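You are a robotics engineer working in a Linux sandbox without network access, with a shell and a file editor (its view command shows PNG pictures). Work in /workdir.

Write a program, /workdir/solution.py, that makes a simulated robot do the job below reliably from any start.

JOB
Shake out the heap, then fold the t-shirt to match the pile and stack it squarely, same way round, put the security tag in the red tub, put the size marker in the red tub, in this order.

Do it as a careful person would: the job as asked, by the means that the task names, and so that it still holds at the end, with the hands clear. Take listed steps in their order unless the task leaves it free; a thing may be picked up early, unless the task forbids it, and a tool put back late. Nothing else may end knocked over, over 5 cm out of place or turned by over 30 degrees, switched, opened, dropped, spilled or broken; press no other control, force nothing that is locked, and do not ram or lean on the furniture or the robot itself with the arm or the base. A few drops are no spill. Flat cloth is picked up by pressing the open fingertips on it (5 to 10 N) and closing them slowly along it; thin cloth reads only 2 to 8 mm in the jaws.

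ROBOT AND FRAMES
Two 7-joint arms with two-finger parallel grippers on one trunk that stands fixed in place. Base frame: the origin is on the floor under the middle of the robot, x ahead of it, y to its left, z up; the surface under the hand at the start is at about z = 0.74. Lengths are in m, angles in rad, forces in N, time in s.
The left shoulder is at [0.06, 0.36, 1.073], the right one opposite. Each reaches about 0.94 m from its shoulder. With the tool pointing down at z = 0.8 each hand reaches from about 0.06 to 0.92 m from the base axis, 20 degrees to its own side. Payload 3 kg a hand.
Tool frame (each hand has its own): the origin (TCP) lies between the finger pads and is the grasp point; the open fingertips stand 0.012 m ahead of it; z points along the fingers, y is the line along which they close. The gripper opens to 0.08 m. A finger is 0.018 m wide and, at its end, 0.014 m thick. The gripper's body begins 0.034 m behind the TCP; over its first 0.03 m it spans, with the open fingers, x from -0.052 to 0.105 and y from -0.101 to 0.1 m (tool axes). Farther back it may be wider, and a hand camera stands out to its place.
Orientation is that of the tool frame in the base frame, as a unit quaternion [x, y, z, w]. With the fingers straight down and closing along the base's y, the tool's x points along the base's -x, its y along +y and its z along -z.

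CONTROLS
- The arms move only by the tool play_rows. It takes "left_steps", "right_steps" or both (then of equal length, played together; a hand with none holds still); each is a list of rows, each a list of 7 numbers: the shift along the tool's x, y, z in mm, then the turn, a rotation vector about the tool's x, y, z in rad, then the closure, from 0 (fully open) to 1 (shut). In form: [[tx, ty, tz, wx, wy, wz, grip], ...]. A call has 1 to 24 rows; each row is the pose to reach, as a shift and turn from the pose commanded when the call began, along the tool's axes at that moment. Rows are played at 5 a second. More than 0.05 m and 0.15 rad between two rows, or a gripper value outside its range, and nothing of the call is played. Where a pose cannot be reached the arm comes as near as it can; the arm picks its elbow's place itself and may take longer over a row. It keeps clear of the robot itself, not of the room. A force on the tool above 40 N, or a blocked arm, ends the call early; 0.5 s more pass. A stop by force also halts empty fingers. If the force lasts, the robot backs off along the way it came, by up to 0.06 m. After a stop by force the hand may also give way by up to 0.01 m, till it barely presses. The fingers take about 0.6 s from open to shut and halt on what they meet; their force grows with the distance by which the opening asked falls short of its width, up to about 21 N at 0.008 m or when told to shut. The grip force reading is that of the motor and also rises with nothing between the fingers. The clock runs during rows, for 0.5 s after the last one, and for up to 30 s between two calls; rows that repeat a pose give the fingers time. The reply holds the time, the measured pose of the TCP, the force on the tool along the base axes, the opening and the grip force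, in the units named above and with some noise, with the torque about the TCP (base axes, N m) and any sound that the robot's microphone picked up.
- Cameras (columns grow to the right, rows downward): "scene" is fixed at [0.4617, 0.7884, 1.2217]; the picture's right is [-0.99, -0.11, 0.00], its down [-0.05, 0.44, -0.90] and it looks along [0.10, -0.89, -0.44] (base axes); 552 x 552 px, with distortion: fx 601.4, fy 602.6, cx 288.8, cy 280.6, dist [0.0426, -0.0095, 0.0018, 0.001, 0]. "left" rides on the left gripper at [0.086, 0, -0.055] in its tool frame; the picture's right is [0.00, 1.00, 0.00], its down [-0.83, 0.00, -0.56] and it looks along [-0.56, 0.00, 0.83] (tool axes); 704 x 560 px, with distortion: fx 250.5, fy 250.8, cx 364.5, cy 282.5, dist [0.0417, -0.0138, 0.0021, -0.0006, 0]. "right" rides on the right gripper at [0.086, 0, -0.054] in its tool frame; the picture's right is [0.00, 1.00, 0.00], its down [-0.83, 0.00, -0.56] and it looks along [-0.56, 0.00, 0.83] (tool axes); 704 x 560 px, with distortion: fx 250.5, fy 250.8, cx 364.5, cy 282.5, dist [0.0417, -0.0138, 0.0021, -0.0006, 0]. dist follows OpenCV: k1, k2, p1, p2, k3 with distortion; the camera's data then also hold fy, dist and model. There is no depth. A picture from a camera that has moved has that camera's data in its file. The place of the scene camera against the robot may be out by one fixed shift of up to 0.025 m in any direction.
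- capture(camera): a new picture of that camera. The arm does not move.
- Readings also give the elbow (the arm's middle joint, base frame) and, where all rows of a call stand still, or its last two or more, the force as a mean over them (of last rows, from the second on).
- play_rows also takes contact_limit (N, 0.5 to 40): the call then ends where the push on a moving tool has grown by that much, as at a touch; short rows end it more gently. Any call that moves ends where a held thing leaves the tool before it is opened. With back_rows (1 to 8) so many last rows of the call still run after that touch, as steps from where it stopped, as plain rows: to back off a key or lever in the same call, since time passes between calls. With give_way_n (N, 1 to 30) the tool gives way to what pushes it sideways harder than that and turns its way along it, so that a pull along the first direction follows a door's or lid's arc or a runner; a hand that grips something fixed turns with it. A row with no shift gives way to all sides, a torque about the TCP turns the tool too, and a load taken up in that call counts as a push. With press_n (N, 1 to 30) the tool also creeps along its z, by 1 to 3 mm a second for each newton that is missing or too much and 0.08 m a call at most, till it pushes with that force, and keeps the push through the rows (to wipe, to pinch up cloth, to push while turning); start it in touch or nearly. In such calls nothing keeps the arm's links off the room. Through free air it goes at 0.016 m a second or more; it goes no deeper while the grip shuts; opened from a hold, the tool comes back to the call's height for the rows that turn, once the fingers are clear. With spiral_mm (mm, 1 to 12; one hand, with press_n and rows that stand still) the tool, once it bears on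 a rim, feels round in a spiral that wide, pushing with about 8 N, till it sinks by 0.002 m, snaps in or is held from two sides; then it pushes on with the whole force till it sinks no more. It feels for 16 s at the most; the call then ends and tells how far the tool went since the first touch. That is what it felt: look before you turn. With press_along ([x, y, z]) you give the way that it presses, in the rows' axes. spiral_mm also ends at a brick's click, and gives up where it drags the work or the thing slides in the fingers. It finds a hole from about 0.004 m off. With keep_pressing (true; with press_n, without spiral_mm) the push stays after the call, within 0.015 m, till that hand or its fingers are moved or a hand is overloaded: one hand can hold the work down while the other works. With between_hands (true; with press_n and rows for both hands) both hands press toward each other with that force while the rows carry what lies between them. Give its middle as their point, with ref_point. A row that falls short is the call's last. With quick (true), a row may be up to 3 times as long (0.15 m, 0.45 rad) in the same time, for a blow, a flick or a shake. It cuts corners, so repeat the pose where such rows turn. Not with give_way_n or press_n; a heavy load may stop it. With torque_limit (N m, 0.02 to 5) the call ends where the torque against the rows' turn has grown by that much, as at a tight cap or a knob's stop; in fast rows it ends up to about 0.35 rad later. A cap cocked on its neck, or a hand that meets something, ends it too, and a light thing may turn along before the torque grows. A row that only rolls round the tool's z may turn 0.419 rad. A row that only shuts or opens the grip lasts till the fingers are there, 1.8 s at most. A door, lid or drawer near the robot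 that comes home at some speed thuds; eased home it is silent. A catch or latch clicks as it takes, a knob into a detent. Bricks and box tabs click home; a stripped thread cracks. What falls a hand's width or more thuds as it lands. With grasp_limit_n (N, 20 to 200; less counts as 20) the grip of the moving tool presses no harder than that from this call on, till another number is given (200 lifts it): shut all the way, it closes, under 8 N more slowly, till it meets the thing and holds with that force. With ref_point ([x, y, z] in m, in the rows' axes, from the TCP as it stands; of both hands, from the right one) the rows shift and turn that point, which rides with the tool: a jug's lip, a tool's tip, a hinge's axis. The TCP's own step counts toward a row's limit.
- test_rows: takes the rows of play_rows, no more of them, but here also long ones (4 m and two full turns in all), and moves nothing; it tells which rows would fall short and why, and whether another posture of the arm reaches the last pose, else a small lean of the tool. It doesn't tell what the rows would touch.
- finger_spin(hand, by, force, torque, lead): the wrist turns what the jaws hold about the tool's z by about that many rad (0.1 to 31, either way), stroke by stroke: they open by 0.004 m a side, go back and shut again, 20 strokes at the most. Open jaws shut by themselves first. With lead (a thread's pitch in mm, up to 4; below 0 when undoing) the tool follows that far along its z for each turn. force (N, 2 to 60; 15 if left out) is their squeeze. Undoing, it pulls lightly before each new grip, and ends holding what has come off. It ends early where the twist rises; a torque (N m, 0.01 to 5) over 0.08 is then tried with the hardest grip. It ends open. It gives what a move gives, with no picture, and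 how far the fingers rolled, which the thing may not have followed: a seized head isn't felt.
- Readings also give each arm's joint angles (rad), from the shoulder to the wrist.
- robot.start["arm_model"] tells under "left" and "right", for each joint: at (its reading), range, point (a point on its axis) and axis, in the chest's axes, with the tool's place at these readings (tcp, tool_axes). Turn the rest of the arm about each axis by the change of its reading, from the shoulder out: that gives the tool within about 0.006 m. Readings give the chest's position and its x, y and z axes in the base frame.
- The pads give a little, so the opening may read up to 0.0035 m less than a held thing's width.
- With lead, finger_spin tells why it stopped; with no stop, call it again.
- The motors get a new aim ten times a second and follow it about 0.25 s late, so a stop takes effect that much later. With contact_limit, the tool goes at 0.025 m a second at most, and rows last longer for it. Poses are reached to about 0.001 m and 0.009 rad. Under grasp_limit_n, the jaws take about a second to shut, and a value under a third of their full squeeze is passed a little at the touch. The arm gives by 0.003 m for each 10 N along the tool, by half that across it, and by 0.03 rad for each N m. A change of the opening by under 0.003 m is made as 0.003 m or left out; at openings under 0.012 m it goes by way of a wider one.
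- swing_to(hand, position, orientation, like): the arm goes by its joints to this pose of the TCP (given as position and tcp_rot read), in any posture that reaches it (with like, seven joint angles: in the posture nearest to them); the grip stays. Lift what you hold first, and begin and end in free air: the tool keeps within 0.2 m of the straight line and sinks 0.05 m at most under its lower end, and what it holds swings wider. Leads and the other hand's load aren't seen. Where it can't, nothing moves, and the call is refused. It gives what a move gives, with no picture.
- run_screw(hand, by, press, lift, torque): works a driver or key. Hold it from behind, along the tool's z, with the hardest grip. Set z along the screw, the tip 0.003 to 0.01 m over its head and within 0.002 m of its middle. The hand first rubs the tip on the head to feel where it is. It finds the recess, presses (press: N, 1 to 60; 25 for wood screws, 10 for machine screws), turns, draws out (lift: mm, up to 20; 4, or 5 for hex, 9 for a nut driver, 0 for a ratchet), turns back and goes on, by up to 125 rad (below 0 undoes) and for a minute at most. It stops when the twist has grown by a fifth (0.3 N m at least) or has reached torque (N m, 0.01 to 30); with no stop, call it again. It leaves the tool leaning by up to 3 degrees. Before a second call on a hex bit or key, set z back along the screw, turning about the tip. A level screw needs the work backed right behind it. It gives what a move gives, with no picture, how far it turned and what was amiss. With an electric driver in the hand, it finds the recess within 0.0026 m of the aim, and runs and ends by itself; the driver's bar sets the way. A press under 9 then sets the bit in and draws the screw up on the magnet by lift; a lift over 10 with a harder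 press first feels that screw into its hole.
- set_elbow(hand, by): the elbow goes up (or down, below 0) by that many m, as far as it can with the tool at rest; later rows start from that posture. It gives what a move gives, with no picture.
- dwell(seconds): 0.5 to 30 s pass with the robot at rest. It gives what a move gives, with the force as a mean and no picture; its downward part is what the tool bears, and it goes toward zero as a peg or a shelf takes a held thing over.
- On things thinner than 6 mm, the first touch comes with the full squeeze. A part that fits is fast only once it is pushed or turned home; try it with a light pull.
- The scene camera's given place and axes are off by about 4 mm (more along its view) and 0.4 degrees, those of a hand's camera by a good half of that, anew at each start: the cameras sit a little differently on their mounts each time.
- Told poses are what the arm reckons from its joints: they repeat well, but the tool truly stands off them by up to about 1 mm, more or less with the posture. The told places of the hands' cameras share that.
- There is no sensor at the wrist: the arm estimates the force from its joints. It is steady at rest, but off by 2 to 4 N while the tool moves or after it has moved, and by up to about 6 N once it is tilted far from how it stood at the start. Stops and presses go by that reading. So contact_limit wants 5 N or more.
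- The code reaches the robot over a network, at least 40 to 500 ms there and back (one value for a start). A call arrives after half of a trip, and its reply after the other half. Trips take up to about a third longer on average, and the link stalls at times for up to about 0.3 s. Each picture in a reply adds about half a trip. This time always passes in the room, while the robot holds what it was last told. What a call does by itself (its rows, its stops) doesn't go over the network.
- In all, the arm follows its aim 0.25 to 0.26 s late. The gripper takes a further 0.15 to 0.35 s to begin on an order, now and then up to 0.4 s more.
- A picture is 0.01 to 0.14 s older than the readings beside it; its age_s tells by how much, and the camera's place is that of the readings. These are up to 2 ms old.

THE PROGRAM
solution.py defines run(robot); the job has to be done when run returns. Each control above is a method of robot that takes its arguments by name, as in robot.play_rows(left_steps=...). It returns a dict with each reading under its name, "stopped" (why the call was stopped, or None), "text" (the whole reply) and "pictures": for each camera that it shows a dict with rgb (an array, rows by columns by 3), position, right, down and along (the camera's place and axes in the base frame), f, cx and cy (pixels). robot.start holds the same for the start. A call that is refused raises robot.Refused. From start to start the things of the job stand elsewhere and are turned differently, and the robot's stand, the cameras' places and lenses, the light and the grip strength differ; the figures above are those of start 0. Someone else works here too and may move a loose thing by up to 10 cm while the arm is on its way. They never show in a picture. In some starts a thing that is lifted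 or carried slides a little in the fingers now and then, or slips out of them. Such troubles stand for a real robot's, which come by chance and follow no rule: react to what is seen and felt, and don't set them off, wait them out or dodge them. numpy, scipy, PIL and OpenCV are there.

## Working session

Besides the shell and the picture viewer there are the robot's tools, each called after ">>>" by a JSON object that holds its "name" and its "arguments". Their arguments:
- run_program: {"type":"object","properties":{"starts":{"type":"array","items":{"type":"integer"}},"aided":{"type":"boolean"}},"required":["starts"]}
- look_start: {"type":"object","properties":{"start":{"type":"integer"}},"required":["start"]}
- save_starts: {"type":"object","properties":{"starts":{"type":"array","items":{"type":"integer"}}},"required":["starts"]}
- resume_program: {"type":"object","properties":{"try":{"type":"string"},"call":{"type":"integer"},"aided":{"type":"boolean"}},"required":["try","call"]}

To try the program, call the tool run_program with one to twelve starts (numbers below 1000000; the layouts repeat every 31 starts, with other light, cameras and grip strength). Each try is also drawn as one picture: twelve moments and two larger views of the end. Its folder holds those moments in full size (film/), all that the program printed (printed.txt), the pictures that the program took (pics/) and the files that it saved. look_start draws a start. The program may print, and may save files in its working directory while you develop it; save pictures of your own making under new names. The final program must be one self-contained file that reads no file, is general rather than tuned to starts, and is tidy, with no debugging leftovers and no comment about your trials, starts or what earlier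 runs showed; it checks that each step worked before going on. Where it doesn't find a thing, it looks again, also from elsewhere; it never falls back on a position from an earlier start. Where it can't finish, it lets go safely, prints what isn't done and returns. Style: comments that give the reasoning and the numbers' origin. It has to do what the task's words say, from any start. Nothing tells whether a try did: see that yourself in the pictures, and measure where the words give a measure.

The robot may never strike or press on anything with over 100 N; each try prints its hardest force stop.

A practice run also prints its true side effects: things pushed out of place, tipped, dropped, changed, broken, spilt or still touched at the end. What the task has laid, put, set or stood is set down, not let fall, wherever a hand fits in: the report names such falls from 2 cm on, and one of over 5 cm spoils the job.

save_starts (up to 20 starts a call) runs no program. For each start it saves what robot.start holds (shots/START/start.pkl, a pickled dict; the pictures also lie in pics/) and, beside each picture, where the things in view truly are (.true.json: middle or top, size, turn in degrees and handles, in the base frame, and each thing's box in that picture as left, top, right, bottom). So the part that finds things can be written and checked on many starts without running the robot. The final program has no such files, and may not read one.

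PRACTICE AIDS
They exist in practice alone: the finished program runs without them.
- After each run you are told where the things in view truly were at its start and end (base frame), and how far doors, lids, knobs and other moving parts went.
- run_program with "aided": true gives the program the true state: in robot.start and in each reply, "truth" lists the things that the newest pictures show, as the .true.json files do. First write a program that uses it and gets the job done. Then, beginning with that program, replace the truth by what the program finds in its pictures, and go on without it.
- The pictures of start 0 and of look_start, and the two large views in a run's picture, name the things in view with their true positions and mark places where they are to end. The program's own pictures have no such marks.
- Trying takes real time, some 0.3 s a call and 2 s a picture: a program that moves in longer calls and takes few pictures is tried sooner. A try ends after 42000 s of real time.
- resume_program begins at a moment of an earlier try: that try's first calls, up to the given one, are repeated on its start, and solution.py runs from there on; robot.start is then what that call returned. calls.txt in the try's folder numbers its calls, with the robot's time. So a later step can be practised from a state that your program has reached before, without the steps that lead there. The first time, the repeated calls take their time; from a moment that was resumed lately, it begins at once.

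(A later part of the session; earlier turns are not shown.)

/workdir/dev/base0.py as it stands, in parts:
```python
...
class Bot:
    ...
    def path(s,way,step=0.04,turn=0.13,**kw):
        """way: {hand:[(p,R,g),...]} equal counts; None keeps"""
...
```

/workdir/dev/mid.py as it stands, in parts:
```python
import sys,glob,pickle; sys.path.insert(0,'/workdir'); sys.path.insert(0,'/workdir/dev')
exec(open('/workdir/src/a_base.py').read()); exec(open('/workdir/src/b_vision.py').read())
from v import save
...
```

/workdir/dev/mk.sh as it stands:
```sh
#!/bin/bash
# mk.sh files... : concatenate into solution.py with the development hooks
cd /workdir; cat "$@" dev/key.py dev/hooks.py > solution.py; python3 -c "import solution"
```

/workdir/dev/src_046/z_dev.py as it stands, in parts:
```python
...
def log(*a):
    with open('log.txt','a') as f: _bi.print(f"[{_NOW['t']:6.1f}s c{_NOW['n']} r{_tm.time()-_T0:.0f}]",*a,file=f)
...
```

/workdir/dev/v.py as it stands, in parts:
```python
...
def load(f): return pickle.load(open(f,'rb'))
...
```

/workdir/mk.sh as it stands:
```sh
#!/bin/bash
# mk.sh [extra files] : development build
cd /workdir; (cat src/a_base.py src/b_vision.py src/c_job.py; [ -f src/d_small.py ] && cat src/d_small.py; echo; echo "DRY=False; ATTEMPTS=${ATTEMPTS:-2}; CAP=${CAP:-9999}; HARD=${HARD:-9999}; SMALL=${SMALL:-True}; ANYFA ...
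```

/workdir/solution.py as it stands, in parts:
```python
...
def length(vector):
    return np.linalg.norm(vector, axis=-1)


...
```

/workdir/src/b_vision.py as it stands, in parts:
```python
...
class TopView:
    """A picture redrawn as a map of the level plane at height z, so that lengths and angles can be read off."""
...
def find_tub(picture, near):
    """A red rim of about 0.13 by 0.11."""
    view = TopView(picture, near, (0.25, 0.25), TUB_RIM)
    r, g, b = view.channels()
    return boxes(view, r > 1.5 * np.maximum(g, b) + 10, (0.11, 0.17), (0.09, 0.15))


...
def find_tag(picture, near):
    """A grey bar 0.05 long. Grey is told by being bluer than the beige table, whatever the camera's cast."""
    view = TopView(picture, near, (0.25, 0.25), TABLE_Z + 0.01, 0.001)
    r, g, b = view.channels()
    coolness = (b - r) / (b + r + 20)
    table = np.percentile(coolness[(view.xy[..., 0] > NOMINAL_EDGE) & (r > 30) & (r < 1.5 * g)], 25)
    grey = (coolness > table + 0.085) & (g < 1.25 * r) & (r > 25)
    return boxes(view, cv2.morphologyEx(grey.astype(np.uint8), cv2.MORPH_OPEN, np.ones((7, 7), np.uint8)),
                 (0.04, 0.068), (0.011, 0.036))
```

>>> {"name": "run_program", "arguments": {"starts": [13,14,23,27,9,154,2,4], "aided": true}}

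```text
start 13: the program ran to its end; ended at 119 s after 82 calls; force stops 0; side effects: none; picture: runs/047_start13/film.png
truly, at the start (base frame, m): blue t-shirt middle [0.669, 0.293, 0.77], its own corners (two of the hem, then the upper outer ends) [[0.598, 0.285, 0.742], [0.653, 0.291, 0.741], [0.705, 0.191, 0.741], [0.609, 0.368, 0.741]], the middle of its top edge [0.755, 0.266, 0.744], 20% lying open; security tag middle [0.596, -0.206, 0.749], turned -172.0 degrees; red tub top [0.626, -0.321, 0.743], turned 93.0 degrees; size marker middle [0.482, -0.253, 0.75], turned -22.0 degrees; folded blue t-shirt middle [0.583, -0.065, 0.771], turned -84.0 degrees; folded blue t-shirt middle [0.594, -0.057, 0.75], turned -87.0 degrees; rim block pack middle [0.545, -0.599, 0.802], turned -85.0 degrees; red tub middle [0.626, -0.321, 0.762], turned 93.0 degrees; lint sheet pack middle [0.615, -0.599, 0.807], turned -86.0 degrees; lint sheet pack middle [0.545, -0.682, 0.807], turned -85.0 degrees; rim block pack middle [0.615, -0.682, 0.802], turned -94.0 degrees; display hook middle [0.735, -0.54, 0.807], turned -90.0 degrees
truly, at the end (base frame, m): blue t-shirt middle [0.669, 0.293, 0.77], its own corners (two of the hem, then the upper outer ends) [[0.598, 0.285, 0.742], [0.653, 0.291, 0.741], [0.705, 0.191, 0.741], [0.609, 0.368, 0.741]], the middle of its top edge [0.755, 0.266, 0.744], 20% lying open; security tag middle [0.625, -0.3, 0.753], turned -170.0 degrees; red tub top [0.626, -0.321, 0.743], turned 93.0 degrees; size marker middle [0.615, -0.344, 0.754], turned 4.0 degrees; red tub middle [0.626, -0.321, 0.762], turned 93.0 degrees; folded blue t-shirt middle [0.583, -0.065, 0.771], turned -84.0 degrees; folded blue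 t-shirt middle [0.594, -0.057, 0.75], turned -87.0 degrees; rim block pack middle [0.545, -0.599, 0.802], turned -85.0 degrees; lint sheet pack middle [0.615, -0.599, 0.807], turned -86.0 degrees

start 14: the program ran to its end; ended at 141 s after 80 calls; force stops 0; side effects: none; picture: runs/047_start14/film.png
truly, at the start (base frame, m): blue t-shirt middle [0.669, 0.293, 0.77], its own corners (two of the hem, then the upper outer ends) [[0.598, 0.285, 0.742], [0.653, 0.291, 0.741], [0.705, 0.191, 0.741], [0.609, 0.368, 0.741]], the middle of its top edge [0.755, 0.266, 0.744], 20% lying open; security tag middle [0.482, -0.199, 0.749], turned 93.0 degrees; red tub top [0.655, -0.247, 0.743], turned -81.0 degrees; size marker middle [0.552, -0.274, 0.75], turned 7.0 degrees; rim block pack middle [0.545, -0.599, 0.802], turned -85.0 degrees; lint sheet pack middle [0.615, -0.599, 0.807], turned -86.0 degrees; folded blue t-shirt middle [0.582, -0.05, 0.771], turned -85.0 degrees; folded blue t-shirt middle [0.594, -0.042, 0.75], turned -87.0 degrees; red tub middle [0.655, -0.247, 0.762], turned -81.0 degrees; display hook middle [0.735, -0.54, 0.807], turned -90.0 degrees; lint sheet pack middle [0.545, -0.682, 0.807], turned -85.0 degrees; rim block pack middle [0.615, -0.682, 0.802], turned -94.0 degrees; display hook middle [0.735, -0.6, 0.807], turned -90.0 degrees; display hook middle [0.735, -0.66, 0.807], turned -90.0 degrees; clothes basket middle [0.885, -0.124, 0.765], turned -83.0 degrees
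truly, at the end (base frame, m): blue t-shirt middle [0.669, 0.293, 0.77], its own corners (two of the hem, then the upper outer ends) [[0.598, 0.285, 0.742], [0.653, 0.291, 0.741], [0.705, 0.191, 0.741], [0.609, 0.368, 0.741]], the middle of its top edge [0.755, 0.266, 0.744], 20% lying open; security tag middle [0.647, -0.242, 0.753], turned 101.0 degrees; red tub top [0.655, -0.247, 0.743], turned -81.0 degrees; size marker middle [0.688, -0.244, 0.754], turned -171.0 degrees; red tub middle [0.655, -0.247, 0.762], turned -81.0 degrees; folded blue t-shirt middle [0.582, -0.05, 0.771], turned -85.0 degrees; folded blue t-shirt middle [0.594, -0.042, 0.75], turned -87.0 degrees; rim block pack middle [0.545, -0.599, 0.802], turned -85.0 degrees; lint sheet pack middle [0.615, -0.599, 0.807], turned -86.0 degrees

start 23: the program ran to its end; ended at 134 s after 84 calls; force stops 0; side effects: none; picture: runs/047_start23/film.png
truly, at the start (base frame, m): blue t-shirt middle [0.719, 0.293, 0.77], its own corners (two of the hem, then the upper outer ends) [[0.648, 0.285, 0.742], [0.703, 0.291, 0.741], [0.755, 0.191, 0.741], [0.659, 0.368, 0.741]], the middle of its top edge [0.805, 0.266, 0.744], 20% lying open; security tag middle [0.529, -0.294, 0.749], turned -143.0 degrees; red tub top [0.641, -0.194, 0.743], turned -96.0 degrees; size marker middle [0.531, -0.234, 0.75], turned 10.0 degrees; folded blue t-shirt middle [0.617, 0.004, 0.771], turned -94.0 degrees; folded blue t-shirt middle [0.627, 0.003, 0.75], turned -97.0 degrees; red tub middle [0.641, -0.194, 0.762], turned -96.0 degrees; rim block pack middle [0.595, -0.599, 0.802], turned -85.0 degrees; lint sheet pack middle [0.665, -0.599, 0.807], turned -86.0 degrees
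truly, at the end (base frame, m): blue t-shirt middle [0.719, 0.293, 0.77], its own corners (two of the hem, then the upper outer ends) [[0.648, 0.285, 0.742], [0.703, 0.291, 0.741], [0.755, 0.191, 0.741], [0.659, 0.368, 0.741]], the middle of its top edge [0.805, 0.266, 0.744], 20% lying open; security tag middle [0.623, -0.204, 0.753], turned -97.0 degrees; red tub top [0.641, -0.194, 0.743], turned -96.0 degrees; size marker middle [0.673, -0.199, 0.754], turned 173.0 degrees; red tub middle [0.641, -0.194, 0.762], turned -96.0 degrees; folded blue t-shirt middle [0.617, 0.004, 0.771], turned -94.0 degrees; rim block pack middle [0.595, -0.599, 0.802], turned -85.0 degrees

start 27: the program ran to its end; ended at 123 s after 79 calls; force stops 0; side effects: none; picture: runs/047_start27/film.png
truly, at the start (base frame, m): blue t-shirt middle [0.651, 0.468, 0.77], its own corners (two of the hem, then the upper outer ends) [[0.722, 0.476, 0.742], [0.666, 0.469, 0.741], [0.615, 0.569, 0.741], [0.711, 0.392, 0.741]], the middle of its top edge [0.564, 0.494, 0.744], 20% lying open; security tag middle [0.518, -0.095, 0.749], turned -92.0 degrees; red tub top [0.647, 0.01, 0.743], turned -88.0 degrees; size marker middle [0.548, -0.036, 0.75], turned -142.0 degrees; lint sheet pack middle [0.615, -0.399, 0.807], turned -86.0 degrees; rim block pack middle [0.545, -0.399, 0.802], turned -85.0 degrees; display hook middle [0.735, -0.34, 0.807], turned -90.0 degrees; folded blue t-shirt middle [0.575, 0.213, 0.771], turned -82.0 degrees; folded blue t-shirt middle [0.586, 0.224, 0.75], turned -84.0 degrees; display hook middle [0.735, -0.4, 0.807], turned -90.0 degrees; lint sheet pack middle [0.545, -0.482, 0.807], turned -85.0 degrees; rim block pack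 middle [0.615, -0.482, 0.802], turned -94.0 degrees; display hook middle [0.735, -0.46, 0.807], turned -90.0 degrees; red tub middle [0.647, 0.01, 0.762], turned -88.0 degrees
truly, at the end (base frame, m): blue t-shirt middle [0.651, 0.468, 0.77], its own corners (two of the hem, then the upper outer ends) [[0.722, 0.476, 0.742], [0.666, 0.469, 0.741], [0.615, 0.569, 0.741], [0.711, 0.392, 0.741]], the middle of its top edge [0.564, 0.494, 0.744], 20% lying open; security tag middle [0.631, 0.0, 0.753], turned -89.0 degrees; red tub top [0.647, 0.01, 0.743], turned -88.0 degrees; size marker middle [0.677, 0.007, 0.754], turned -1.0 degrees; rim block pack middle [0.545, -0.399, 0.802], turned -85.0 degrees; lint sheet pack middle [0.615, -0.399, 0.807], turned -86.0 degrees; lint sheet pack middle [0.545, -0.482, 0.807], turned -85.0 degrees; rim block pack middle [0.615, -0.482, 0.802], turned -94.0 degrees; folded blue t-shirt middle [0.575, 0.213, 0.771], turned -82.0 degrees; display hook middle [0.735, -0.34, 0.807], turned -90.0 degrees; folded blue t-shirt middle [0.586, 0.224, 0.75], turned -84.0 degrees; display hook middle [0.735, -0.4, 0.807], turned -90.0 degrees; display hook middle [0.735, -0.46, 0.807], turned -90.0 degrees

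start 9: the program ran to its end; ended at 134 s after 79 calls; force stops 0; side effects: none; picture: runs/047_start9/film.png
truly, at the start (base frame, m): blue t-shirt middle [0.669, 0.493, 0.77], its own corners (two of the hem, then the upper outer ends) [[0.598, 0.485, 0.742], [0.653, 0.491, 0.741], [0.705, 0.391, 0.741], [0.609, 0.568, 0.741]], the middle of its top edge [0.756, 0.466, 0.744], 20% lying open; security tag middle [0.509, -0.034, 0.749], turned 153.0 degrees; red tub top [0.636, -0.013, 0.743], turned -88.0 degrees; size marker middle [0.552, -0.113, 0.75], turned -162.0 degrees; lint sheet pack middle [0.615, -0.399, 0.807], turned -86.0 degrees; folded blue t-shirt middle [0.578, 0.186, 0.771], turned -84.0 degrees; rim block pack middle [0.545, -0.399, 0.802], turned -85.0 degrees; display hook middle [0.735, -0.34, 0.807], turned -90.0 degrees; display hook middle [0.735, -0.4, 0.807], turned -90.0 degrees; folded blue t-shirt middle [0.59, 0.195, 0.75], turned -87.0 degrees; rim block pack middle [0.615, -0.482, 0.802], turned -94.0 degrees; lint sheet pack middle [0.545, -0.482, 0.807], turned -86.0 degrees; display hook middle [0.735, -0.46, 0.807], turned -90.0 degrees; red tub middle [0.636, -0.013, 0.762], turned -88.0 degrees; clothes basket middle [0.877, 0.115, 0.765], turned -91.0 degrees
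truly, at the end (base frame, m): blue t-shirt middle [0.669, 0.493, 0.77], its own corners (two of the hem, then the upper outer ends) [[0.598, 0.485, 0.742], [0.653, 0.491, 0.741], [0.705, 0.391, 0.741], [0.609, 0.568, 0.741]], the middle of its top edge [0.756, 0.466, 0.744], 20% lying open; security tag middle [0.626, -0.007, 0.753], turned 94.0 degrees; red tub top [0.636, -0.013, 0.743], turned -88.0 degrees; size marker middle [0.666, -0.015, 0.754], turned 93.0 degrees; rim block pack middle [0.545, -0.399, 0.802], turned -85.0 degrees; lint sheet pack middle [0.615, -0.399, 0.807], turned -86.0 degrees; lint sheet pack middle [0.545, -0.482, 0.807], turned -86.0 degrees; rim block pack middle [0.615, -0.482, 0.802], turned -94.0 degrees; display hook middle [0.735, -0.34, 0.807], turned -90.0 degrees; folded blue t-shirt middle [0.578, 0.186, 0.771], turned -84.0 degrees; display hook middle [0.735, -0.4, 0.807], turned -90.0 degrees; folded blue t-shirt middle [0.59, 0.195, 0.75], turned -87.0 degrees; red tub middle [0.636, -0.013, 0.762], turned -88.0 degrees; display hook middle [0.735, -0.46, 0.807], turned -90.0 degrees

start 154: the program ran to its end; ended at 121 s after 81 calls; force stops 0; side effects: none; picture: runs/047_start154/film.png
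truly, at the start (base frame, m): blue t-shirt middle [0.668, 0.393, 0.77], its own corners (two of the hem, then the upper outer ends) [[0.598, 0.385, 0.742], [0.653, 0.391, 0.741], [0.705, 0.291, 0.741], [0.609, 0.468, 0.741]], the middle of its top edge [0.755, 0.366, 0.744], 20% lying open; security tag middle [0.465, -0.202, 0.749], turned -20.0 degrees; red tub top [0.672, -0.149, 0.743], turned -95.0 degrees; size marker middle [0.5, -0.15, 0.75], turned 107.0 degrees; folded blue t-shirt middle [0.563, 0.09, 0.771], turned -88.0 degrees; folded blue t-shirt middle [0.573, 0.095, 0.75], turned -91.0 degrees; rim block pack middle [0.545, -0.499, 0.802], turned -85.0 degrees; red tub middle [0.672, -0.149, 0.762], turned -95.0 degrees; lint sheet pack middle [0.615, -0.499, 0.807], turned -86.0 degrees
truly, at the end (base frame, m): blue t-shirt middle [0.668, 0.393, 0.77], its own corners (two of the hem, then the upper outer ends) [[0.598, 0.385, 0.742], [0.653, 0.391, 0.741], [0.705, 0.291, 0.741], [0.609, 0.468, 0.741]], the middle of its top edge [0.755, 0.366, 0.744], 20% lying open; security tag middle [0.661, -0.154, 0.753], turned -5.0 degrees; red tub top [0.672, -0.149, 0.743], turned -95.0 degrees; size marker middle [0.701, -0.155, 0.754], turned 87.0 degrees; rim block pack middle [0.545, -0.499, 0.802], turned -85.0 degrees; lint sheet pack middle [0.615, -0.499, 0.807], turned -86.0 degrees; red tub middle [0.672, -0.149, 0.762], turned -95.0 degrees; lint sheet pack middle [0.545, -0.582, 0.807], turned -85.0 degrees; rim block pack middle [0.615, -0.582, 0.802], turned -94.0 degrees; display hook middle [0.735, -0.44, 0.807], turned -90.0 degrees

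start 2: the program ran to its end; ended at 125 s after 84 calls; force stops 0; side effects: none; picture: runs/047_start2/film.png
truly, at the start (base frame, m): blue t-shirt middle [0.651, 0.317, 0.77], its own corners (two of the hem, then the upper outer ends) [[0.722, 0.325, 0.742], [0.667, 0.319, 0.741], [0.615, 0.419, 0.741], [0.711, 0.242, 0.741]], the middle of its top edge [0.564, 0.344, 0.744], 20% lying open; security tag middle [0.466, -0.219, 0.751], turned -52.0 degrees; red tub top [0.627, -0.203, 0.743], turned -103.0 degrees; size marker middle [0.475, -0.136, 0.75], turned -128.0 degrees; folded blue t-shirt middle [0.576, 0.022, 0.771], turned -88.0 degrees; folded blue t-shirt middle [0.586, 0.027, 0.75], turned -90.0 degrees; rim block pack middle [0.545, -0.549, 0.802], turned -85.0 degrees; lint sheet pack middle [0.615, -0.549, 0.807], turned -86.0 degrees; red tub middle [0.627, -0.203, 0.762], turned -103.0 degrees; lint sheet pack middle [0.545, -0.632, 0.807], turned -86.0 degrees; display hook middle [0.735, -0.49, 0.807], turned -90.0 degrees; rim block pack middle [0.615, -0.632, 0.802], turned -94.0 degrees; display hook middle [0.735, -0.55, 0.807], turned -90.0 degrees; clothes basket middle [0.87, -0.071, 0.765], turned -86.0 degrees
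truly, at the end (base frame, m): blue t-shirt middle [0.651, 0.317, 0.77], its own corners (two of the hem, then the upper outer ends) [[0.722, 0.325, 0.742], [0.667, 0.319, 0.741], [0.615, 0.419, 0.741], [0.711, 0.242, 0.741]], the middle of its top edge [0.564, 0.344, 0.744], 20% lying open; security tag middle [0.616, -0.199, 0.755], turned -102.0 degrees; red tub top [0.627, -0.203, 0.743], turned -103.0 degrees; size marker middle [0.586, -0.199, 0.754], turned 0.0 degrees; red tub middle [0.627, -0.203, 0.762], turned -103.0 degrees; rim block pack middle [0.545, -0.549, 0.802], turned -85.0 degrees; lint sheet pack middle [0.615, -0.549, 0.807], turned -86.0 degrees; folded blue t-shirt middle [0.576, 0.022, 0.771], turned -88.0 degrees; lint sheet pack middle [0.545, -0.632, 0.807], turned -86.0 degrees; folded blue t-shirt middle [0.586, 0.027, 0.75], turned -90.0 degrees

start 4: the program ran to its end; ended at 167 s after 79 calls; force stops 0; side effects: none; picture: runs/047_start4/film.png
truly, at the start (base frame, m): blue t-shirt middle [0.668, 0.493, 0.77], its own corners (two of the hem, then the upper outer ends) [[0.598, 0.485, 0.742], [0.653, 0.491, 0.741], [0.705, 0.391, 0.741], [0.609, 0.568, 0.741]], the middle of its top edge [0.755, 0.466, 0.744], 20% lying open; security tag middle [0.517, -0.007, 0.751], turned -64.0 degrees; red tub top [0.577, -0.137, 0.743], turned -158.0 degrees; size marker middle [0.467, 0.004, 0.75], turned -133.0 degrees; folded blue t-shirt middle [0.567, 0.143, 0.771], turned -88.0 degrees; folded blue t-shirt middle [0.577, 0.148, 0.75], turned -90.0 degrees; red tub middle [0.577, -0.137, 0.762], turned -158.0 degrees; rim block pack middle [0.545, -0.399, 0.802], turned -85.0 degrees; lint sheet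 pack middle [0.615, -0.399, 0.807], turned -86.0 degrees; lint sheet pack middle [0.545, -0.482, 0.807], turned -85.0 degrees; display hook middle [0.735, -0.34, 0.807], turned -90.0 degrees; rim block pack middle [0.615, -0.482, 0.802], turned -94.0 degrees; clothes basket middle [0.865, 0.026, 0.765], turned -90.0 degrees; display hook middle [0.735, -0.4, 0.807], turned -90.0 degrees
truly, at the end (base frame, m): blue t-shirt middle [0.668, 0.493, 0.77], its own corners (two of the hem, then the upper outer ends) [[0.598, 0.485, 0.742], [0.653, 0.491, 0.741], [0.705, 0.391, 0.741], [0.609, 0.568, 0.741]], the middle of its top edge [0.755, 0.466, 0.744], 20% lying open; security tag middle [0.573, -0.123, 0.755], turned 113.0 degrees; red tub top [0.577, -0.137, 0.743], turned -158.0 degrees; size marker middle [0.596, -0.172, 0.754], turned -66.0 degrees; rim block pack middle [0.545, -0.399, 0.802], turned -85.0 degrees; lint sheet pack middle [0.615, -0.399, 0.807], turned -86.0 degrees; lint sheet pack middle [0.545, -0.482, 0.807], turned -85.0 degrees; red tub middle [0.577, -0.137, 0.762], turned -158.0 degrees; rim block pack middle [0.615, -0.482, 0.802], turned -94.0 degrees; display hook middle [0.735, -0.34, 0.807], turned -90.0 degrees; display hook middle [0.735, -0.4, 0.807], turned -90.0 degrees; folded blue t-shirt middle [0.567, 0.143, 0.771], turned -88.0 degrees; display hook middle [0.735, -0.46, 0.807], turned -90.0 degrees; folded blue t-shirt middle [0.577, 0.148, 0.75], turned -90.0 degrees
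```

```bash
cd /workdir && for d in runs/047_*; do echo "== $d"; grep -v "picture\|pile \[" $d/log.txt | cut -c1-150 | sed 's/^\[ *\([0-9]*\)\.[^]]*\]/\1/' | tr '\n' ';' | sed 's/ None//g'; echo; grep -h "^      " $d/moves.txt | cut -c1-200 | sort | uniq -c; done
```

```text
== runs/047_start13
6 edge 0.41800000000000004;6 y 0.444 -0.07 0.15;11 refused left;11 refused left;23 packet gaps 0.0 0.0;27 again left 0.0;30 again right 0.0;30 ok take;39 hang {'own_corners': [[0.598, 0.285, 0.742], [0.653, 0.291, 0.741], [0.705, 0.191, 0.741], [0.609, 0.368, 0.741]]};44 laid {'own_corners': [[0.598, 0.285, 0.742], [0.653, 0.291, 0.741], [0.705, 0.191, 0.741], [0.609, 0.368, 0.741]]};53 wiped {'own_corners': [[0.598, 0.285, 0.742], [0.653, 0.291, 0.741], [0.705, 0.191, 0.741], [0.609, 0.368, 0.741]]};53 ok drape;61 ok collar;64 stack -0.001 0.21 0.176 0.93 seam 0.103 [0.001 0.009];66 end {'own_corners': [[0.598, 0.285, 0.742], [0.653, 0.291, 0.741], [0.705, 0.191, 0.741], [0.609, 0.368, 0.741]], 'neck': [0.755, 0.;66 ok flaw;70 pick security tag [ 0.597 -0.21 ] ([0.596, -0.206, 0.749], -172.0) shift 0.008 yaw 1.57 0 0.069;76 gap 0.0504;79 place [ 0.625 -0.304  0.763] tub [ 0.626 -0.322] 0.13 0.109 ([0.626, -0.321, 0.762], 93.0) 1.63;89 ok tag;93 pick size marker [ 0.482 -0.254] ([0.482, -0.253, 0.75], -22.0) shift 0.0 yaw 1.19 0 0.043;99 gap 0.0196;101 place [ 0.613 -0.341  0.763] tub [ 0.626 -0.323] 0.131 0.109 ([0.626, -0.321, 0.762], 93.0) 1.63;111 ok marker;118 ok withdraw;
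== runs/047_start14
6 edge 0.41700000000000004;6 y 0.452 0.07 0.132;26 packet gaps 0.0 0.0;30 again left 0.0;34 again right 0.0;34 ok take;43 hang {'own_corners': [[0.598, 0.285, 0.742], [0.653, 0.291, 0.741], [0.705, 0.191, 0.741], [0.609, 0.368, 0.741]]};49 laid {'own_corners': [[0.598, 0.285, 0.742], [0.653, 0.291, 0.741], [0.705, 0.191, 0.741], [0.609, 0.368, 0.741]]};59 wiped {'own_corners': [[0.598, 0.285, 0.742], [0.653, 0.291, 0.741], [0.705, 0.191, 0.741], [0.609, 0.368, 0.741]]};59 ok drape;67 ok collar;71 stack -0.001 0.211 0.176 0.93 seam 0.101 [-0.001  0.004];74 end {'own_corners': [[0.598, 0.285, 0.742], [0.653, 0.291, 0.741], [0.705, 0.191, 0.741], [0.609, 0.368, 0.741]], 'neck': [0.755, 0.;74 ok flaw;80 pick security tag [ 0.484 -0.201] ([0.482, -0.199, 0.749], 93.0) shift -0.0064 yaw 1.57 0 0.04;88 gap 0.0115;90 place [ 0.644 -0.252  0.763] tub [ 0.658 -0.25 ] 0.128 0.109 ([0.655, -0.247, 0.762], -81.0) 1.74;103 ok tag;108 pick size marker [ 0.554 -0.276] ([0.552, -0.274, 0.75], 7.0) shift -0.0 yaw 0.12 0 0.042;115 gap 0.0196;117 place [ 0.685 -0.245  0.763] tub [ 0.658 -0.25 ] 0.128 0.109 ([0.655, -0.247, 0.762], -81.0) 3.31;133 ok marker;140 ok withdraw;
== runs/047_start154
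4 edge 0.42100000000000004;4 y 0.465 0.07 0.15;20 packet gaps 0.0 0.0;24 again left 0.0;27 again right 0.0;27 ok take;35 hang {'own_corners': [[0.598, 0.385, 0.742], [0.653, 0.391, 0.741], [0.705, 0.291, 0.741], [0.609, 0.468, 0.741]]};40 laid {'own_corners': [[0.598, 0.385, 0.742], [0.653, 0.391, 0.741], [0.705, 0.291, 0.741], [0.609, 0.468, 0.741]]};48 wiped {'own_corners': [[0.598, 0.385, 0.742], [0.653, 0.391, 0.741], [0.705, 0.291, 0.741], [0.609, 0.468, 0.741]]};48 ok drape;57 ok collar;59 stack 0.001 0.211 0.176 0.93 seam 0.086 [ 0.001 -0.006];61 end {'own_corners': [[0.598, 0.385, 0.742], [0.653, 0.391, 0.741], [0.705, 0.291, 0.741], [0.609, 0.468, 0.741]], 'neck': [0.755, 0.;61 ok flaw;69 pick security tag [ 0.463 -0.204] ([0.465, -0.202, 0.749], -20.0) shift -0.0067 yaw -0.34 0 0.044;77 gap 0.0115;79 place [ 0.656 -0.15   0.763] tub [ 0.67  -0.152] 0.129 0.11 ([0.672, -0.149, 0.762], -95.0) -0.08;90 ok tag;93 pick size marker [ 0.498 -0.152] ([0.5, -0.15, 0.75], 107.0) shift -0.0 yaw 0.32 0 0.042;100 gap 0.0197;102 place [ 0.697 -0.154  0.763] tub [ 0.669 -0.152] 0.129 0.109 ([0.672, -0.149, 0.762], -95.0) -0.08;113 ok marker;120 ok withdraw;
== runs/047_start2
6 edge 0.42100000000000004;6 y 0.455 0.07 0.132;23 packet gaps 0.0 0.0;27 again left 0.0;30 again right 0.0;30 ok take;39 hang {'own_corners': [[0.722, 0.325, 0.742], [0.667, 0.319, 0.741], [0.615, 0.419, 0.741], [0.711, 0.242, 0.741]]};44 laid {'own_corners': [[0.722, 0.325, 0.742], [0.667, 0.319, 0.741], [0.615, 0.419, 0.741], [0.711, 0.242, 0.741]]};52 wiped {'own_corners': [[0.722, 0.325, 0.742], [0.667, 0.319, 0.741], [0.615, 0.419, 0.741], [0.711, 0.242, 0.741]]};52 ok drape;61 ok collar;63 stack 0.001 0.211 0.176 0.93 seam 0.1 [0.001 0.006];66 end {'own_corners': [[0.722, 0.325, 0.742], [0.667, 0.319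, 0.741], [0.615, 0.419, 0.741], [0.711, 0.242, 0.741]], 'neck': [0.564, 0.;66 ok flaw;70 pick security tag [ 0.468 -0.223] ([0.466, -0.219, 0.751], -52.0) shift -0.0 yaw 2.23 0 0.04;77 gap 0.0174;80 place [ 0.615 -0.203  0.763] tub [ 0.628 -0.206] 0.13 0.111 ([0.627, -0.203, 0.762], -103.0) 1.34;93 ok tag;97 pick size marker [ 0.476 -0.139] ([0.475, -0.136, 0.75], -128.0) shift -0.0 yaw 0.9 0.2 0.042;102 gap 0.0198;105 place [ 0.601 -0.2    0.767] tub [ 0.628 -0.206] 0.13 0.11 ([0.627, -0.203, 0.762], -103.0) 2.91;111 STOP stopped in row 8 (right hand): the force on the tool changed by as much as was asked; the commanded pose now l;118 ok marker;124 ok withdraw;
      1       ["stopped in row 8 (right hand): the force on the tool changed by as much as was asked; the commanded pose now lies on the row's line, as far along as the tool got"]
== runs/047_start23
6 edge 0.4740000000000001;6 y 0.444 -0.07 0.15;24 packet gaps 0.0 0.0;27 again left 0.0;31 again right 0.0;31 ok take;40 hang {'own_corners': [[0.648, 0.285, 0.742], [0.703, 0.291, 0.741], [0.755, 0.191, 0.741], [0.659, 0.368, 0.741]]};45 laid {'own_corners': [[0.648, 0.285, 0.742], [0.703, 0.291, 0.741], [0.755, 0.191, 0.741], [0.659, 0.368, 0.741]]};54 wiped {'own_corners': [[0.648, 0.285, 0.742], [0.703, 0.291, 0.741], [0.755, 0.191, 0.741], [0.659, 0.368, 0.741]]};54 ok drape;63 ok collar;66 stack -0.001 0.211 0.174 0.93 seam 0.107 [0.    0.012];69 end {'own_corners': [[0.648, 0.285, 0.742], [0.703, 0.291, 0.741], [0.755, 0.191, 0.741], [0.659, 0.368, 0.741]], 'neck': [0.805, 0.;69 ok flaw;78 pick security tag [ 0.534 -0.301] ([0.529, -0.294, 0.749], -143.0) shift 0.008 yaw 0.32 0 0.045;85 gap 0.0116;88 place [ 0.628 -0.194  0.763] tub [ 0.642 -0.196] 0.129 0.109 ([0.641, -0.194, 0.762], -96.0) 1.47;99 ok tag;103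 pick size marker [ 0.533 -0.236] ([0.531, -0.234, 0.75], 10.0) shift -0.0 yaw 0.17 0 0.043;110 gap 0.0196;112 place [ 0.67  -0.199  0.763] tub [ 0.642 -0.196] 0.128 0.109 ([0.641, -0.194, 0.762], -96.0) 3.04;126 ok marker;133 ok withdraw;
== runs/047_start27
5 edge 0.41900000000000004;5 y 0.468 -0.07 0.132;24 packet gaps 0.0 0.0;27 again left 0.0;31 again right 0.0;31 ok take;38 hang {'own_corners': [[0.722, 0.476, 0.742], [0.666, 0.469, 0.741], [0.615, 0.569, 0.741], [0.711, 0.392, 0.741]]};43 laid {'own_corners': [[0.722, 0.476, 0.742], [0.666, 0.469, 0.741], [0.615, 0.569, 0.741], [0.711, 0.392, 0.741]]};53 wiped {'own_corners': [[0.722, 0.476, 0.742], [0.666, 0.469, 0.741], [0.615, 0.569, 0.741], [0.711, 0.392, 0.741]]};53 ok drape;59 ok collar;62 stack -0.0 0.21 0.175 0.93 seam 0.094 [0.001 0.003];64 end {'own_corners': [[0.722, 0.476, 0.742], [0.666, 0.469, 0.741], [0.615, 0.569, 0.741], [0.711, 0.392, 0.741]], 'neck': [0.564, 0.;64 ok flaw;69 pick security tag [ 0.521 -0.096] ([0.518, -0.095, 0.749], -92.0) shift 0.0079 yaw 1.53 0 0.043;76 gap 0.0115;78 place [0.636 0.008 0.763] tub [0.65  0.008] 0.13 0.11 ([0.647, 0.01, 0.762], -88.0) 1.6;88 ok tag;92 pick size marker [ 0.55  -0.037] ([0.548, -0.036, 0.75], -142.0) shift 0.0 yaw 0.67 0 0.043;98 gap 0.0195;100 place [0.678 0.008 0.763] tub [0.65  0.008] 0.128 0.11 ([0.647, 0.01, 0.762], -88.0) 3.14;114 ok marker;122 ok withdraw;
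== runs/047_start4
8 edge 0.42200000000000004;8 y 0.453 -0.07 0.15;30 packet gaps 0.0 0.0;34 again left 0.0;38 again right 0.0;38 ok take;48 hang {'own_corners': [[0.598, 0.485, 0.742], [0.653, 0.491, 0.741], [0.705, 0.391, 0.741], [0.609, 0.568, 0.741]]};54 laid {'own_corners': [[0.598, 0.485, 0.742], [0.653, 0.491, 0.741], [0.705, 0.391, 0.741], [0.609, 0.568, 0.741]]};66 wiped {'own_corners': [[0.598, 0.485, 0.742], [0.653, 0.491, 0.741], [0.705, 0.391, 0.741], [0.609, 0.568, 0.741]]};66 ok drape;74 ok collar;78 stack -0.001 0.209 0.174 0.94 seam 0.095 [0.001 0.004];82 end {'own_corners': [[0.598, 0.485, 0.742], [0.653, 0.491, 0.741], [0.705, 0.391, 0.741], [0.609, 0.568, 0.741]], 'neck': [0.755, 0.;82 ok flaw;90 pick security tag [ 0.519 -0.006] ([0.517, -0.007, 0.751], -64.0) shift -0.0004 yaw 2.03 0.2 0.039;98 gap 0.0173;102 place [ 0.574 -0.122  0.767] tub [ 0.579 -0.135] 0.125 0.107 ([0.577, -0.137, 0.762], -158.0) -1.17;119 ok tag;126 pick size marker [0.47  0.006] ([0.467, 0.004, 0.75], -133.0) shift 0.0 yaw 3.93 -0.3 0.041;136 gap 0.0197;141 place [ 0.59  -0.161  0.769] tub [ 0.579 -0.135] 0.125 0.107 ([0.577, -0.137, 0.762], -158.0) -1.17;157 ok marker;167 ok withdraw;
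== runs/047_start9
6 edge 0.42300000000000004;6 y 0.46 -0.07 0.15;25 packet gaps 0.0 0.0;28 again left 0.0;32 again right 0.0;32 ok take;39 hang {'own_corners': [[0.598, 0.485, 0.742], [0.653, 0.491, 0.741], [0.705, 0.391, 0.741], [0.609, 0.568, 0.741]]};44 laid {'own_corners': [[0.598, 0.485, 0.742], [0.653, 0.491, 0.741], [0.705, 0.391, 0.741], [0.609, 0.568, 0.741]]};55 wiped {'own_corners': [[0.598, 0.485, 0.742], [0.653, 0.491, 0.741], [0.705, 0.391, 0.741], [0.609, 0.568, 0.741]]};55 ok drape;61 ok collar;64 stack -0.001 0.206 0.172 0.93 seam 0.08 [0.003 0.013];67 end {'own_corners': [[0.598, 0.485, 0.742], [0.653, 0.491, 0.741], [0.705, 0.391, 0.741], [0.609, 0.568, 0.741]], 'neck': [0.756, 0.;67 ok flaw;72 pick security tag [ 0.507 -0.041] ([0.509, -0.034, 0.749], 153.0) shift 0.008 yaw 2.38 0 0.045;80 gap 0.0116;83 place [ 0.622 -0.016  0.763] tub [ 0.636 -0.016] 0.13 0.11 ([0.636, -0.013, 0.762], -88.0) 1.61;94 ok tag;99 pick size marker [ 0.552 -0.115] ([0.552, -0.113, 0.75], -162.0) shift -0.0 yaw -1.25 0 0.043;106 gap 0.02;110 place [ 0.664 -0.015  0.763] tub [ 0.636 -0.016] 0.13 0.11 ([0.636, -0.013, 0.762], -88.0) 3.18;125 ok marker;133 ok withdraw;
```

```bash
cd /workdir && grep -B3 "place" runs/047_start2/log.txt | cut -c1-80; python3 - <<'E'
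import sys,pickle,glob,numpy as np,cv2
sys.path.insert(0,'/workdir'); import solution as S
ims=[]
for d in sorted(glob.glob('runs/047_*')):
    L=[l.split('] ',1)[-1].split() for l in open(d+'/log.txt') if l.startswith('[')]
    ks=[]
    for w in L:
        if w[0]=='picture': n=int(w[1])
        if w[0]=='place': ks.append(n)
    out=[]
    for k in (ks[1]-2,ks[1]):
        p=pickle.load(open(glob.glob(f'{d}/p{k:02d}_*')[0],'rb'))
        tub=S.find_tub(p,np.array(p['position'][:2])+[0.02,0.02])[0]
        out.append([(b.centre.round(3),round(b.long,3)) for b in S.find_tag(p,tub.centre)])
        ims.append(S.TopView(p,tub.centre,(0.1,0.1),0.755,0.001).rgb[::-1,::-1].astype(np.uint8))
    print(d,out)
cv2.imwrite('dev/o.png',np.vstack([np.hstack(ims[0::2]),np.hstack(ims[1::2])])[...,::-1])
E
```

```text
[  70.2s c44 r53] pick security tag [ 0.468 -0.223] ([0.466, -0.219, 0.751], -52
[  77.3s c47 r57] gap 0.0174
[  80.3s c49 r61] picture 15 right open 0.2 top 0.838
[  80.3s c49 r61] place [ 0.615 -0.203  0.763] tub [ 0.628 -0.206] 0.13 0.111 ([
--
[  97.1s c67 r78] pick size marker [ 0.476 -0.139] ([0.475, -0.136, 0.75], -128.
[ 102.8s c70 r82] gap 0.0198
[ 105.0s c72 r85] picture 23 right open 0.2 top 0.838
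[ 105.0s c72 r85] place [ 0.601 -0.2    0.767] tub [ 0.628 -0.206] 0.13 0.11 ([0
runs/047_start13 [[(array([ 0.628, -0.305]), 0.044)], [(array([ 0.627, -0.305]), 0.044)]]
runs/047_start14 [[(array([ 0.647, -0.245]), 0.043)], [(array([ 0.647, -0.245]), 0.043)]]
runs/047_start154 [[(array([ 0.661, -0.156]), 0.045)], [(array([ 0.658, -0.156]), 0.046)]]
runs/047_start2 [[], []]
runs/047_start23 [[(array([ 0.626, -0.208]), 0.044)], [(array([ 0.624, -0.207]), 0.047)]]
runs/047_start27 [[(array([ 0.635, -0.002]), 0.043)], [(array([ 0.635, -0.001]), 0.045)]]
runs/047_start4 [[(array([ 0.524, -0.176]), 0.064), (array([ 0.575, -0.122]), 0.042)], [(array([ 0.576, -0.123]), 0.042)]]
runs/047_start9 [[(array([ 0.626, -0.009]), 0.044)], [(array([ 0.625, -0.01 ]), 0.046), (array([0.876, 0.207]), 0.044)]]
```

View /workdir/dev/o.png

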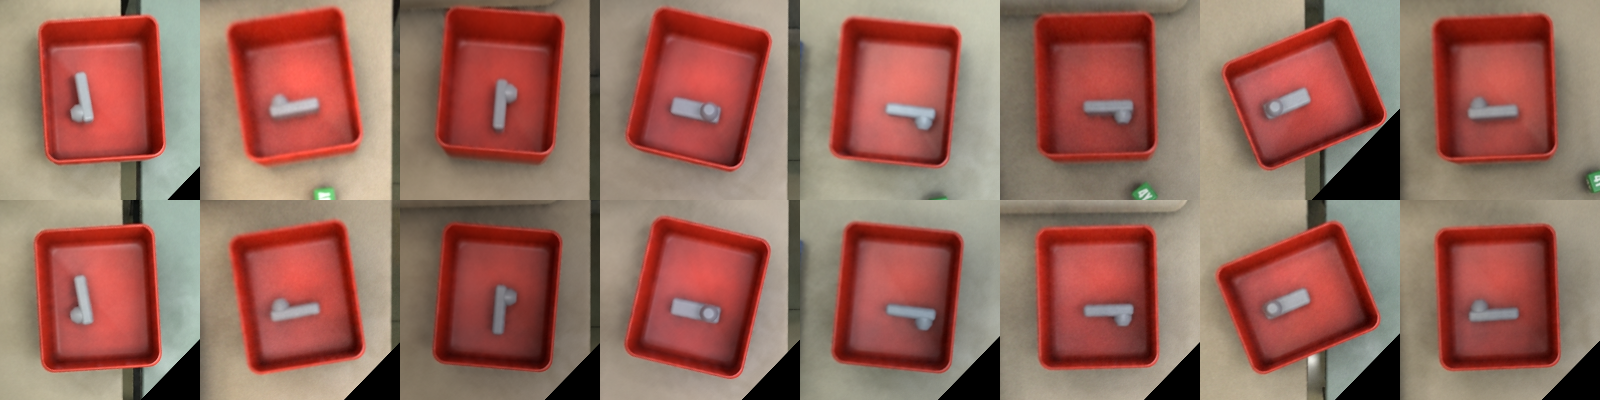

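```bash
cd /workdir && cp solution.py dev/old_sol.py && python3 - <<'E'
p='/workdir/src/b_vision.py'; s=open(p).read()
s=s.replace('''    grey = (coolness > table + 0.085) & (g < 1.25 * r) & (r > 25)
''','''    # In the tub it takes on a red tinge, but stands out all the more from what is round it.
    on_red = cv2.morphologyEx(np.minimum(coolness, table), cv2.MORPH_TOPHAT, np.ones((31, 31), np.uint8)) > 0.1
    grey = ((coolness > table + 0.085) | on_red & (r < 1.3 * g)) & (g < 1.25 * r) & (r > 25)
''')
open(p,'w').write(s)
E
./mk.sh; cat > dev/t_tag.py <<'E'
import sys,pickle,glob,numpy as np,cv2
sys.path.insert(0,'/workdir'); sys.path.insert(0,'/workdir/dev'); import solution as S, old_sol as O
from collections import Counter
C=Counter(); Ls={'new':[],'old':[]}
for f in sorted(glob.glob('/workdir/runs/035_*/p*_right.pkl')+glob.glob('/workdir/runs/04[4-9]_*/p*_right.pkl')):
    p=pickle.load(open(f,'rb'))
    if p['position'][1]>0.1 or not p.get('truth'): continue
    t=[t for t in p['truth'] if t['name']=='security tag']
    if not t or t[0]['centre'][2]>0.77: continue
    c=np.array(t[0]['centre'][:2]); near=np.array(p['position'][:2])+[0.02,0.02]
    if abs(c-near).max()>0.15: continue
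    where='tub' if t[0]['centre'][2]>0.752 else 'table'
    for n,M in(('old',O),('new',S)):
        B=M.find_tag(p,near); hit=[b for b in B if S.length(b.centre-c)<0.015]
        C[n,where,'hit' if hit else 'miss']+=1; C[n,'false']+=len(B)-len(hit)
        if hit and where=='tub': Ls[n].append(hit[0].long)
        if n=='new' and (not hit or len(B)>len(hit)): print(f[14:],where,c,[(b.centre.round(3),round(b.long,3),round(b.wide,3)) for b in B])
print(sorted(C.items())); print({k:np.percentile(v,(0,50,100)).round(3) for k,v in Ls.items()})
E
python3 dev/t_tag.py
```

```text
035_start13/p18_right.pkl tub [ 0.623 -0.305] [(array([ 0.626, -0.303]), 0.048, 0.021), (array([ 0.287, -0.172]), 0.047, 0.017)]
035_start22/p18_right.pkl tub [ 0.612 -0.147] []
035_start23/p10_right.pkl table [ 0.529 -0.294] []
035_start23/p11_right.pkl table [ 0.529 -0.294] []
035_start23/p13_right.pkl table [ 0.529 -0.294] []
035_start23/p20_right.pkl tub [ 0.625 -0.199] [(array([ 0.63, -0.2 ]), 0.05, 0.024), (array([ 0.771, -0.092]), 0.05, 0.027)]
035_start25/p17_right.pkl tub [ 0.631 -0.127] [(array([ 0.635, -0.133]), 0.051, 0.022), (array([ 0.415, -0.124]), 0.04, 0.014)]
035_start27/p18_right.pkl tub [0.629 0.005] [(array([0.633, 0.005]), 0.05, 0.023), (array([0.789, 0.103]), 0.045, 0.027)]
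035_start4/p10_right.pkl table [ 0.517 -0.007] [(array([ 0.525, -0.176]), 0.064, 0.024), (array([ 0.519, -0.009]), 0.047, 0.016)]
035_start4/p11_right.pkl table [ 0.517 -0.007] [(array([ 0.524, -0.175]), 0.064, 0.024), (array([ 0.519, -0.008]), 0.047, 0.016)]
035_start4/p16_right.pkl tub [ 0.579 -0.125] [(array([ 0.525, -0.175]), 0.063, 0.023), (array([ 0.58 , -0.121]), 0.047, 0.017)]
035_start4/p17_right.pkl tub [ 0.579 -0.125] [(array([ 0.524, -0.175]), 0.068, 0.025), (array([ 0.58 , -0.121]), 0.047, 0.017)]
046_start147/p59_right.pkl table [ 0.529 -0.294] []
046_start147/p60_right.pkl table [ 0.529 -0.294] []
046_start147/p62_right.pkl table [ 0.529 -0.294] []
046_start147/p63_right.pkl table [ 0.529 -0.294] [(array([ 0.77 , -0.167]), 0.048, 0.026), (array([ 0.532, -0.298]), 0.048, 0.022), (array([ 0.431, -0.228]), 0.046, 0.018), (array([ 0.423, -0.266]), 0.041, 0.018)]
046_start152/p27_right.pkl table [ 0.517 -0.164] [(array([ 0.518, -0.172]), 0.048, 0.022), (array([ 0.411, -0.16 ]), 0.049, 0.018)]
046_start154/p41_right.pkl table [ 0.465 -0.202] []
046_start154/p42_right.pkl table [ 0.465 -0.202] []
046_start154/p44_right.pkl table [ 0.465 -0.202] []
046_start154/p45_right.pkl table [ 0.465 -0.202] [(array([ 0.702, -0.073]), 0.056, 0.025), (array([ 0.463, -0.204]), 0.049, 0.022)]
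046_start157/p39_right.pkl table [ 0.466 -0.219] [(array([ 0.414, -0.17 ]), 0.062, 0.025), (array([ 0.47, -0.22]), 0.048, 0.018)]
046_start157/p40_right.pkl table [ 0.466 -0.219] [(array([ 0.47, -0.22]), 0.048, 0.018), (array([ 0.416, -0.176]), 0.047, 0.021)]
046_start157/p45_right.pkl tub [ 0.612 -0.199] [(array([ 0.614, -0.2  ]), 0.048, 0.017), (array([ 0.416, -0.175]), 0.046, 0.019)]
046_start157/p46_right.pkl tub [ 0.612 -0.199] [(array([ 0.613, -0.2  ]), 0.048, 0.017), (array([ 0.414, -0.179]), 0.045, 0.023)]
046_start157/p47_right.pkl tub [ 0.612 -0.199] [(array([ 0.389, -0.135]), 0.05, 0.026), (array([ 0.615, -0.2  ]), 0.053, 0.017)]
046_start159/p56_right.pkl table [ 0.517 -0.007] [(array([ 0.518, -0.014]), 0.048, 0.017), (array([ 0.521, -0.18 ]), 0.042, 0.018)]
046_start159/p57_right.pkl table [ 0.517 -0.007] [(array([ 0.517, -0.014]), 0.048, 0.017), (array([ 0.521, -0.18 ]), 0.045, 0.019)]
047_start14/p20_right.pkl tub [ 0.647 -0.242] [(array([ 0.793, -0.134]), 0.059, 0.025), (array([ 0.647, -0.245]), 0.047, 0.02)]
047_start154/p11_right.pkl table [ 0.465 -0.202] []
047_start154/p12_right.pkl table [ 0.465 -0.202] []
047_start154/p14_right.pkl table [ 0.465 -0.202] []
047_start154/p15_right.pkl table [ 0.465 -0.202] [(array([ 0.701, -0.075]), 0.058, 0.028), (array([ 0.463, -0.204]), 0.049, 0.022)]
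047_start2/p14_right.pkl table [ 0.466 -0.219] [(array([ 0.381, -0.205]), 0.049, 0.026), (array([ 0.468, -0.223]), 0.049, 0.017)]
047_start2/p22_right.pkl tub [ 0.615 -0.198] [(array([ 0.62 , -0.203]), 0.048, 0.022), (array([ 0.388, -0.14 ]), 0.041, 0.023)]
047_start23/p12_right.pkl table [ 0.529 -0.294] []
047_start23/p13_right.pkl table [ 0.529 -0.294] []
047_start23/p15_right.pkl table [ 0.529 -0.294] []
047_start23/p22_right.pkl tub [ 0.623 -0.204] [(array([ 0.77 , -0.091]), 0.055, 0.027), (array([ 0.628, -0.206]), 0.05, 0.024)]
047_start27/p20_right.pkl tub [0.631 0.   ] [(array([0.789, 0.109]), 0.062, 0.028), (array([0.636, 0.   ]), 0.049, 0.022)]
047_start4/p12_right.pkl table [ 0.517 -0.007] [(array([ 0.525, -0.176]), 0.067, 0.025), (array([ 0.52 , -0.009]), 0.047, 0.016)]
047_start4/p13_right.pkl table [ 0.517 -0.007] [(array([ 0.524, -0.176]), 0.066, 0.025), (array([ 0.519, -0.008]), 0.046, 0.016)]
047_start4/p18_right.pkl tub [ 0.573 -0.123] [(array([ 0.525, -0.176]), 0.066, 0.025), (array([ 0.574, -0.12 ]), 0.047, 0.016)]
047_start4/p19_right.pkl tub [ 0.573 -0.123] [(array([ 0.525, -0.176]), 0.066, 0.025), (array([ 0.574, -0.121]), 0.047, 0.016)]
047_start9/p20_right.pkl tub [ 0.626 -0.007] [(array([0.707, 0.119]), 0.041, 0.028), (array([ 0.626, -0.006]), 0.049, 0.02)]
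047_start9/p21_right.pkl tub [ 0.626 -0.007] [(array([ 0.625, -0.009]), 0.048, 0.02), (array([0.876, 0.208]), 0.046, 0.016)]
[(('new', 'false'), 32), (('new', 'table', 'hit'), 58), (('new', 'table', 'miss'), 15), (('new', 'tub', 'hit'), 149), (('new', 'tub', 'miss'), 1), (('old', 'false'), 32), (('old', 'table', 'hit'), 58), (('old', 'table', 'miss'), 15), (('old', 'tub', 'hit'), 138), (('old', 'tub', 'miss'), 12)]
{'new': array([0.042, 0.048, 0.053]), 'old': array([0.041, 0.044, 0.048])}
```

```bash
cd /workdir && python3 - <<'E'
import sys,pickle,glob,numpy as np,cv2
sys.path.insert(0,'/workdir'); import solution as S
ims=[]
for f in '047_start23/p12 046_start147/p63 047_start154/p11 047_start154/p15 047_start4/p12 046_start157/p39 047_start14/p20 047_start9/p20 046_start159/p56 035_start22/p18'.split():
    p=pickle.load(open(f'runs/{f}_right.pkl','rb')); near=np.array(p['position'][:2])+[0.02,0.02]
    v=S.TopView(p,near,(0.25,0.25),0.75,0.001); im=v.rgb.astype(np.uint8).copy()
    for b in S.find_tag(p,near):
        c=((b.centre-v.xy[0,0])/0.001).astype(int); cv2.circle(im,(int(c[1]),int(c[0])),40,(255,255,0),1)
    ims.append(cv2.resize(im[::-1,::-1],(370,370),interpolation=cv2.INTER_AREA))
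cv2.imwrite('dev/o.png',np.vstack([np.hstack(ims[:5]),np.hstack(ims[5:])])[...,::-1])
E
```

```text
(no output)
```

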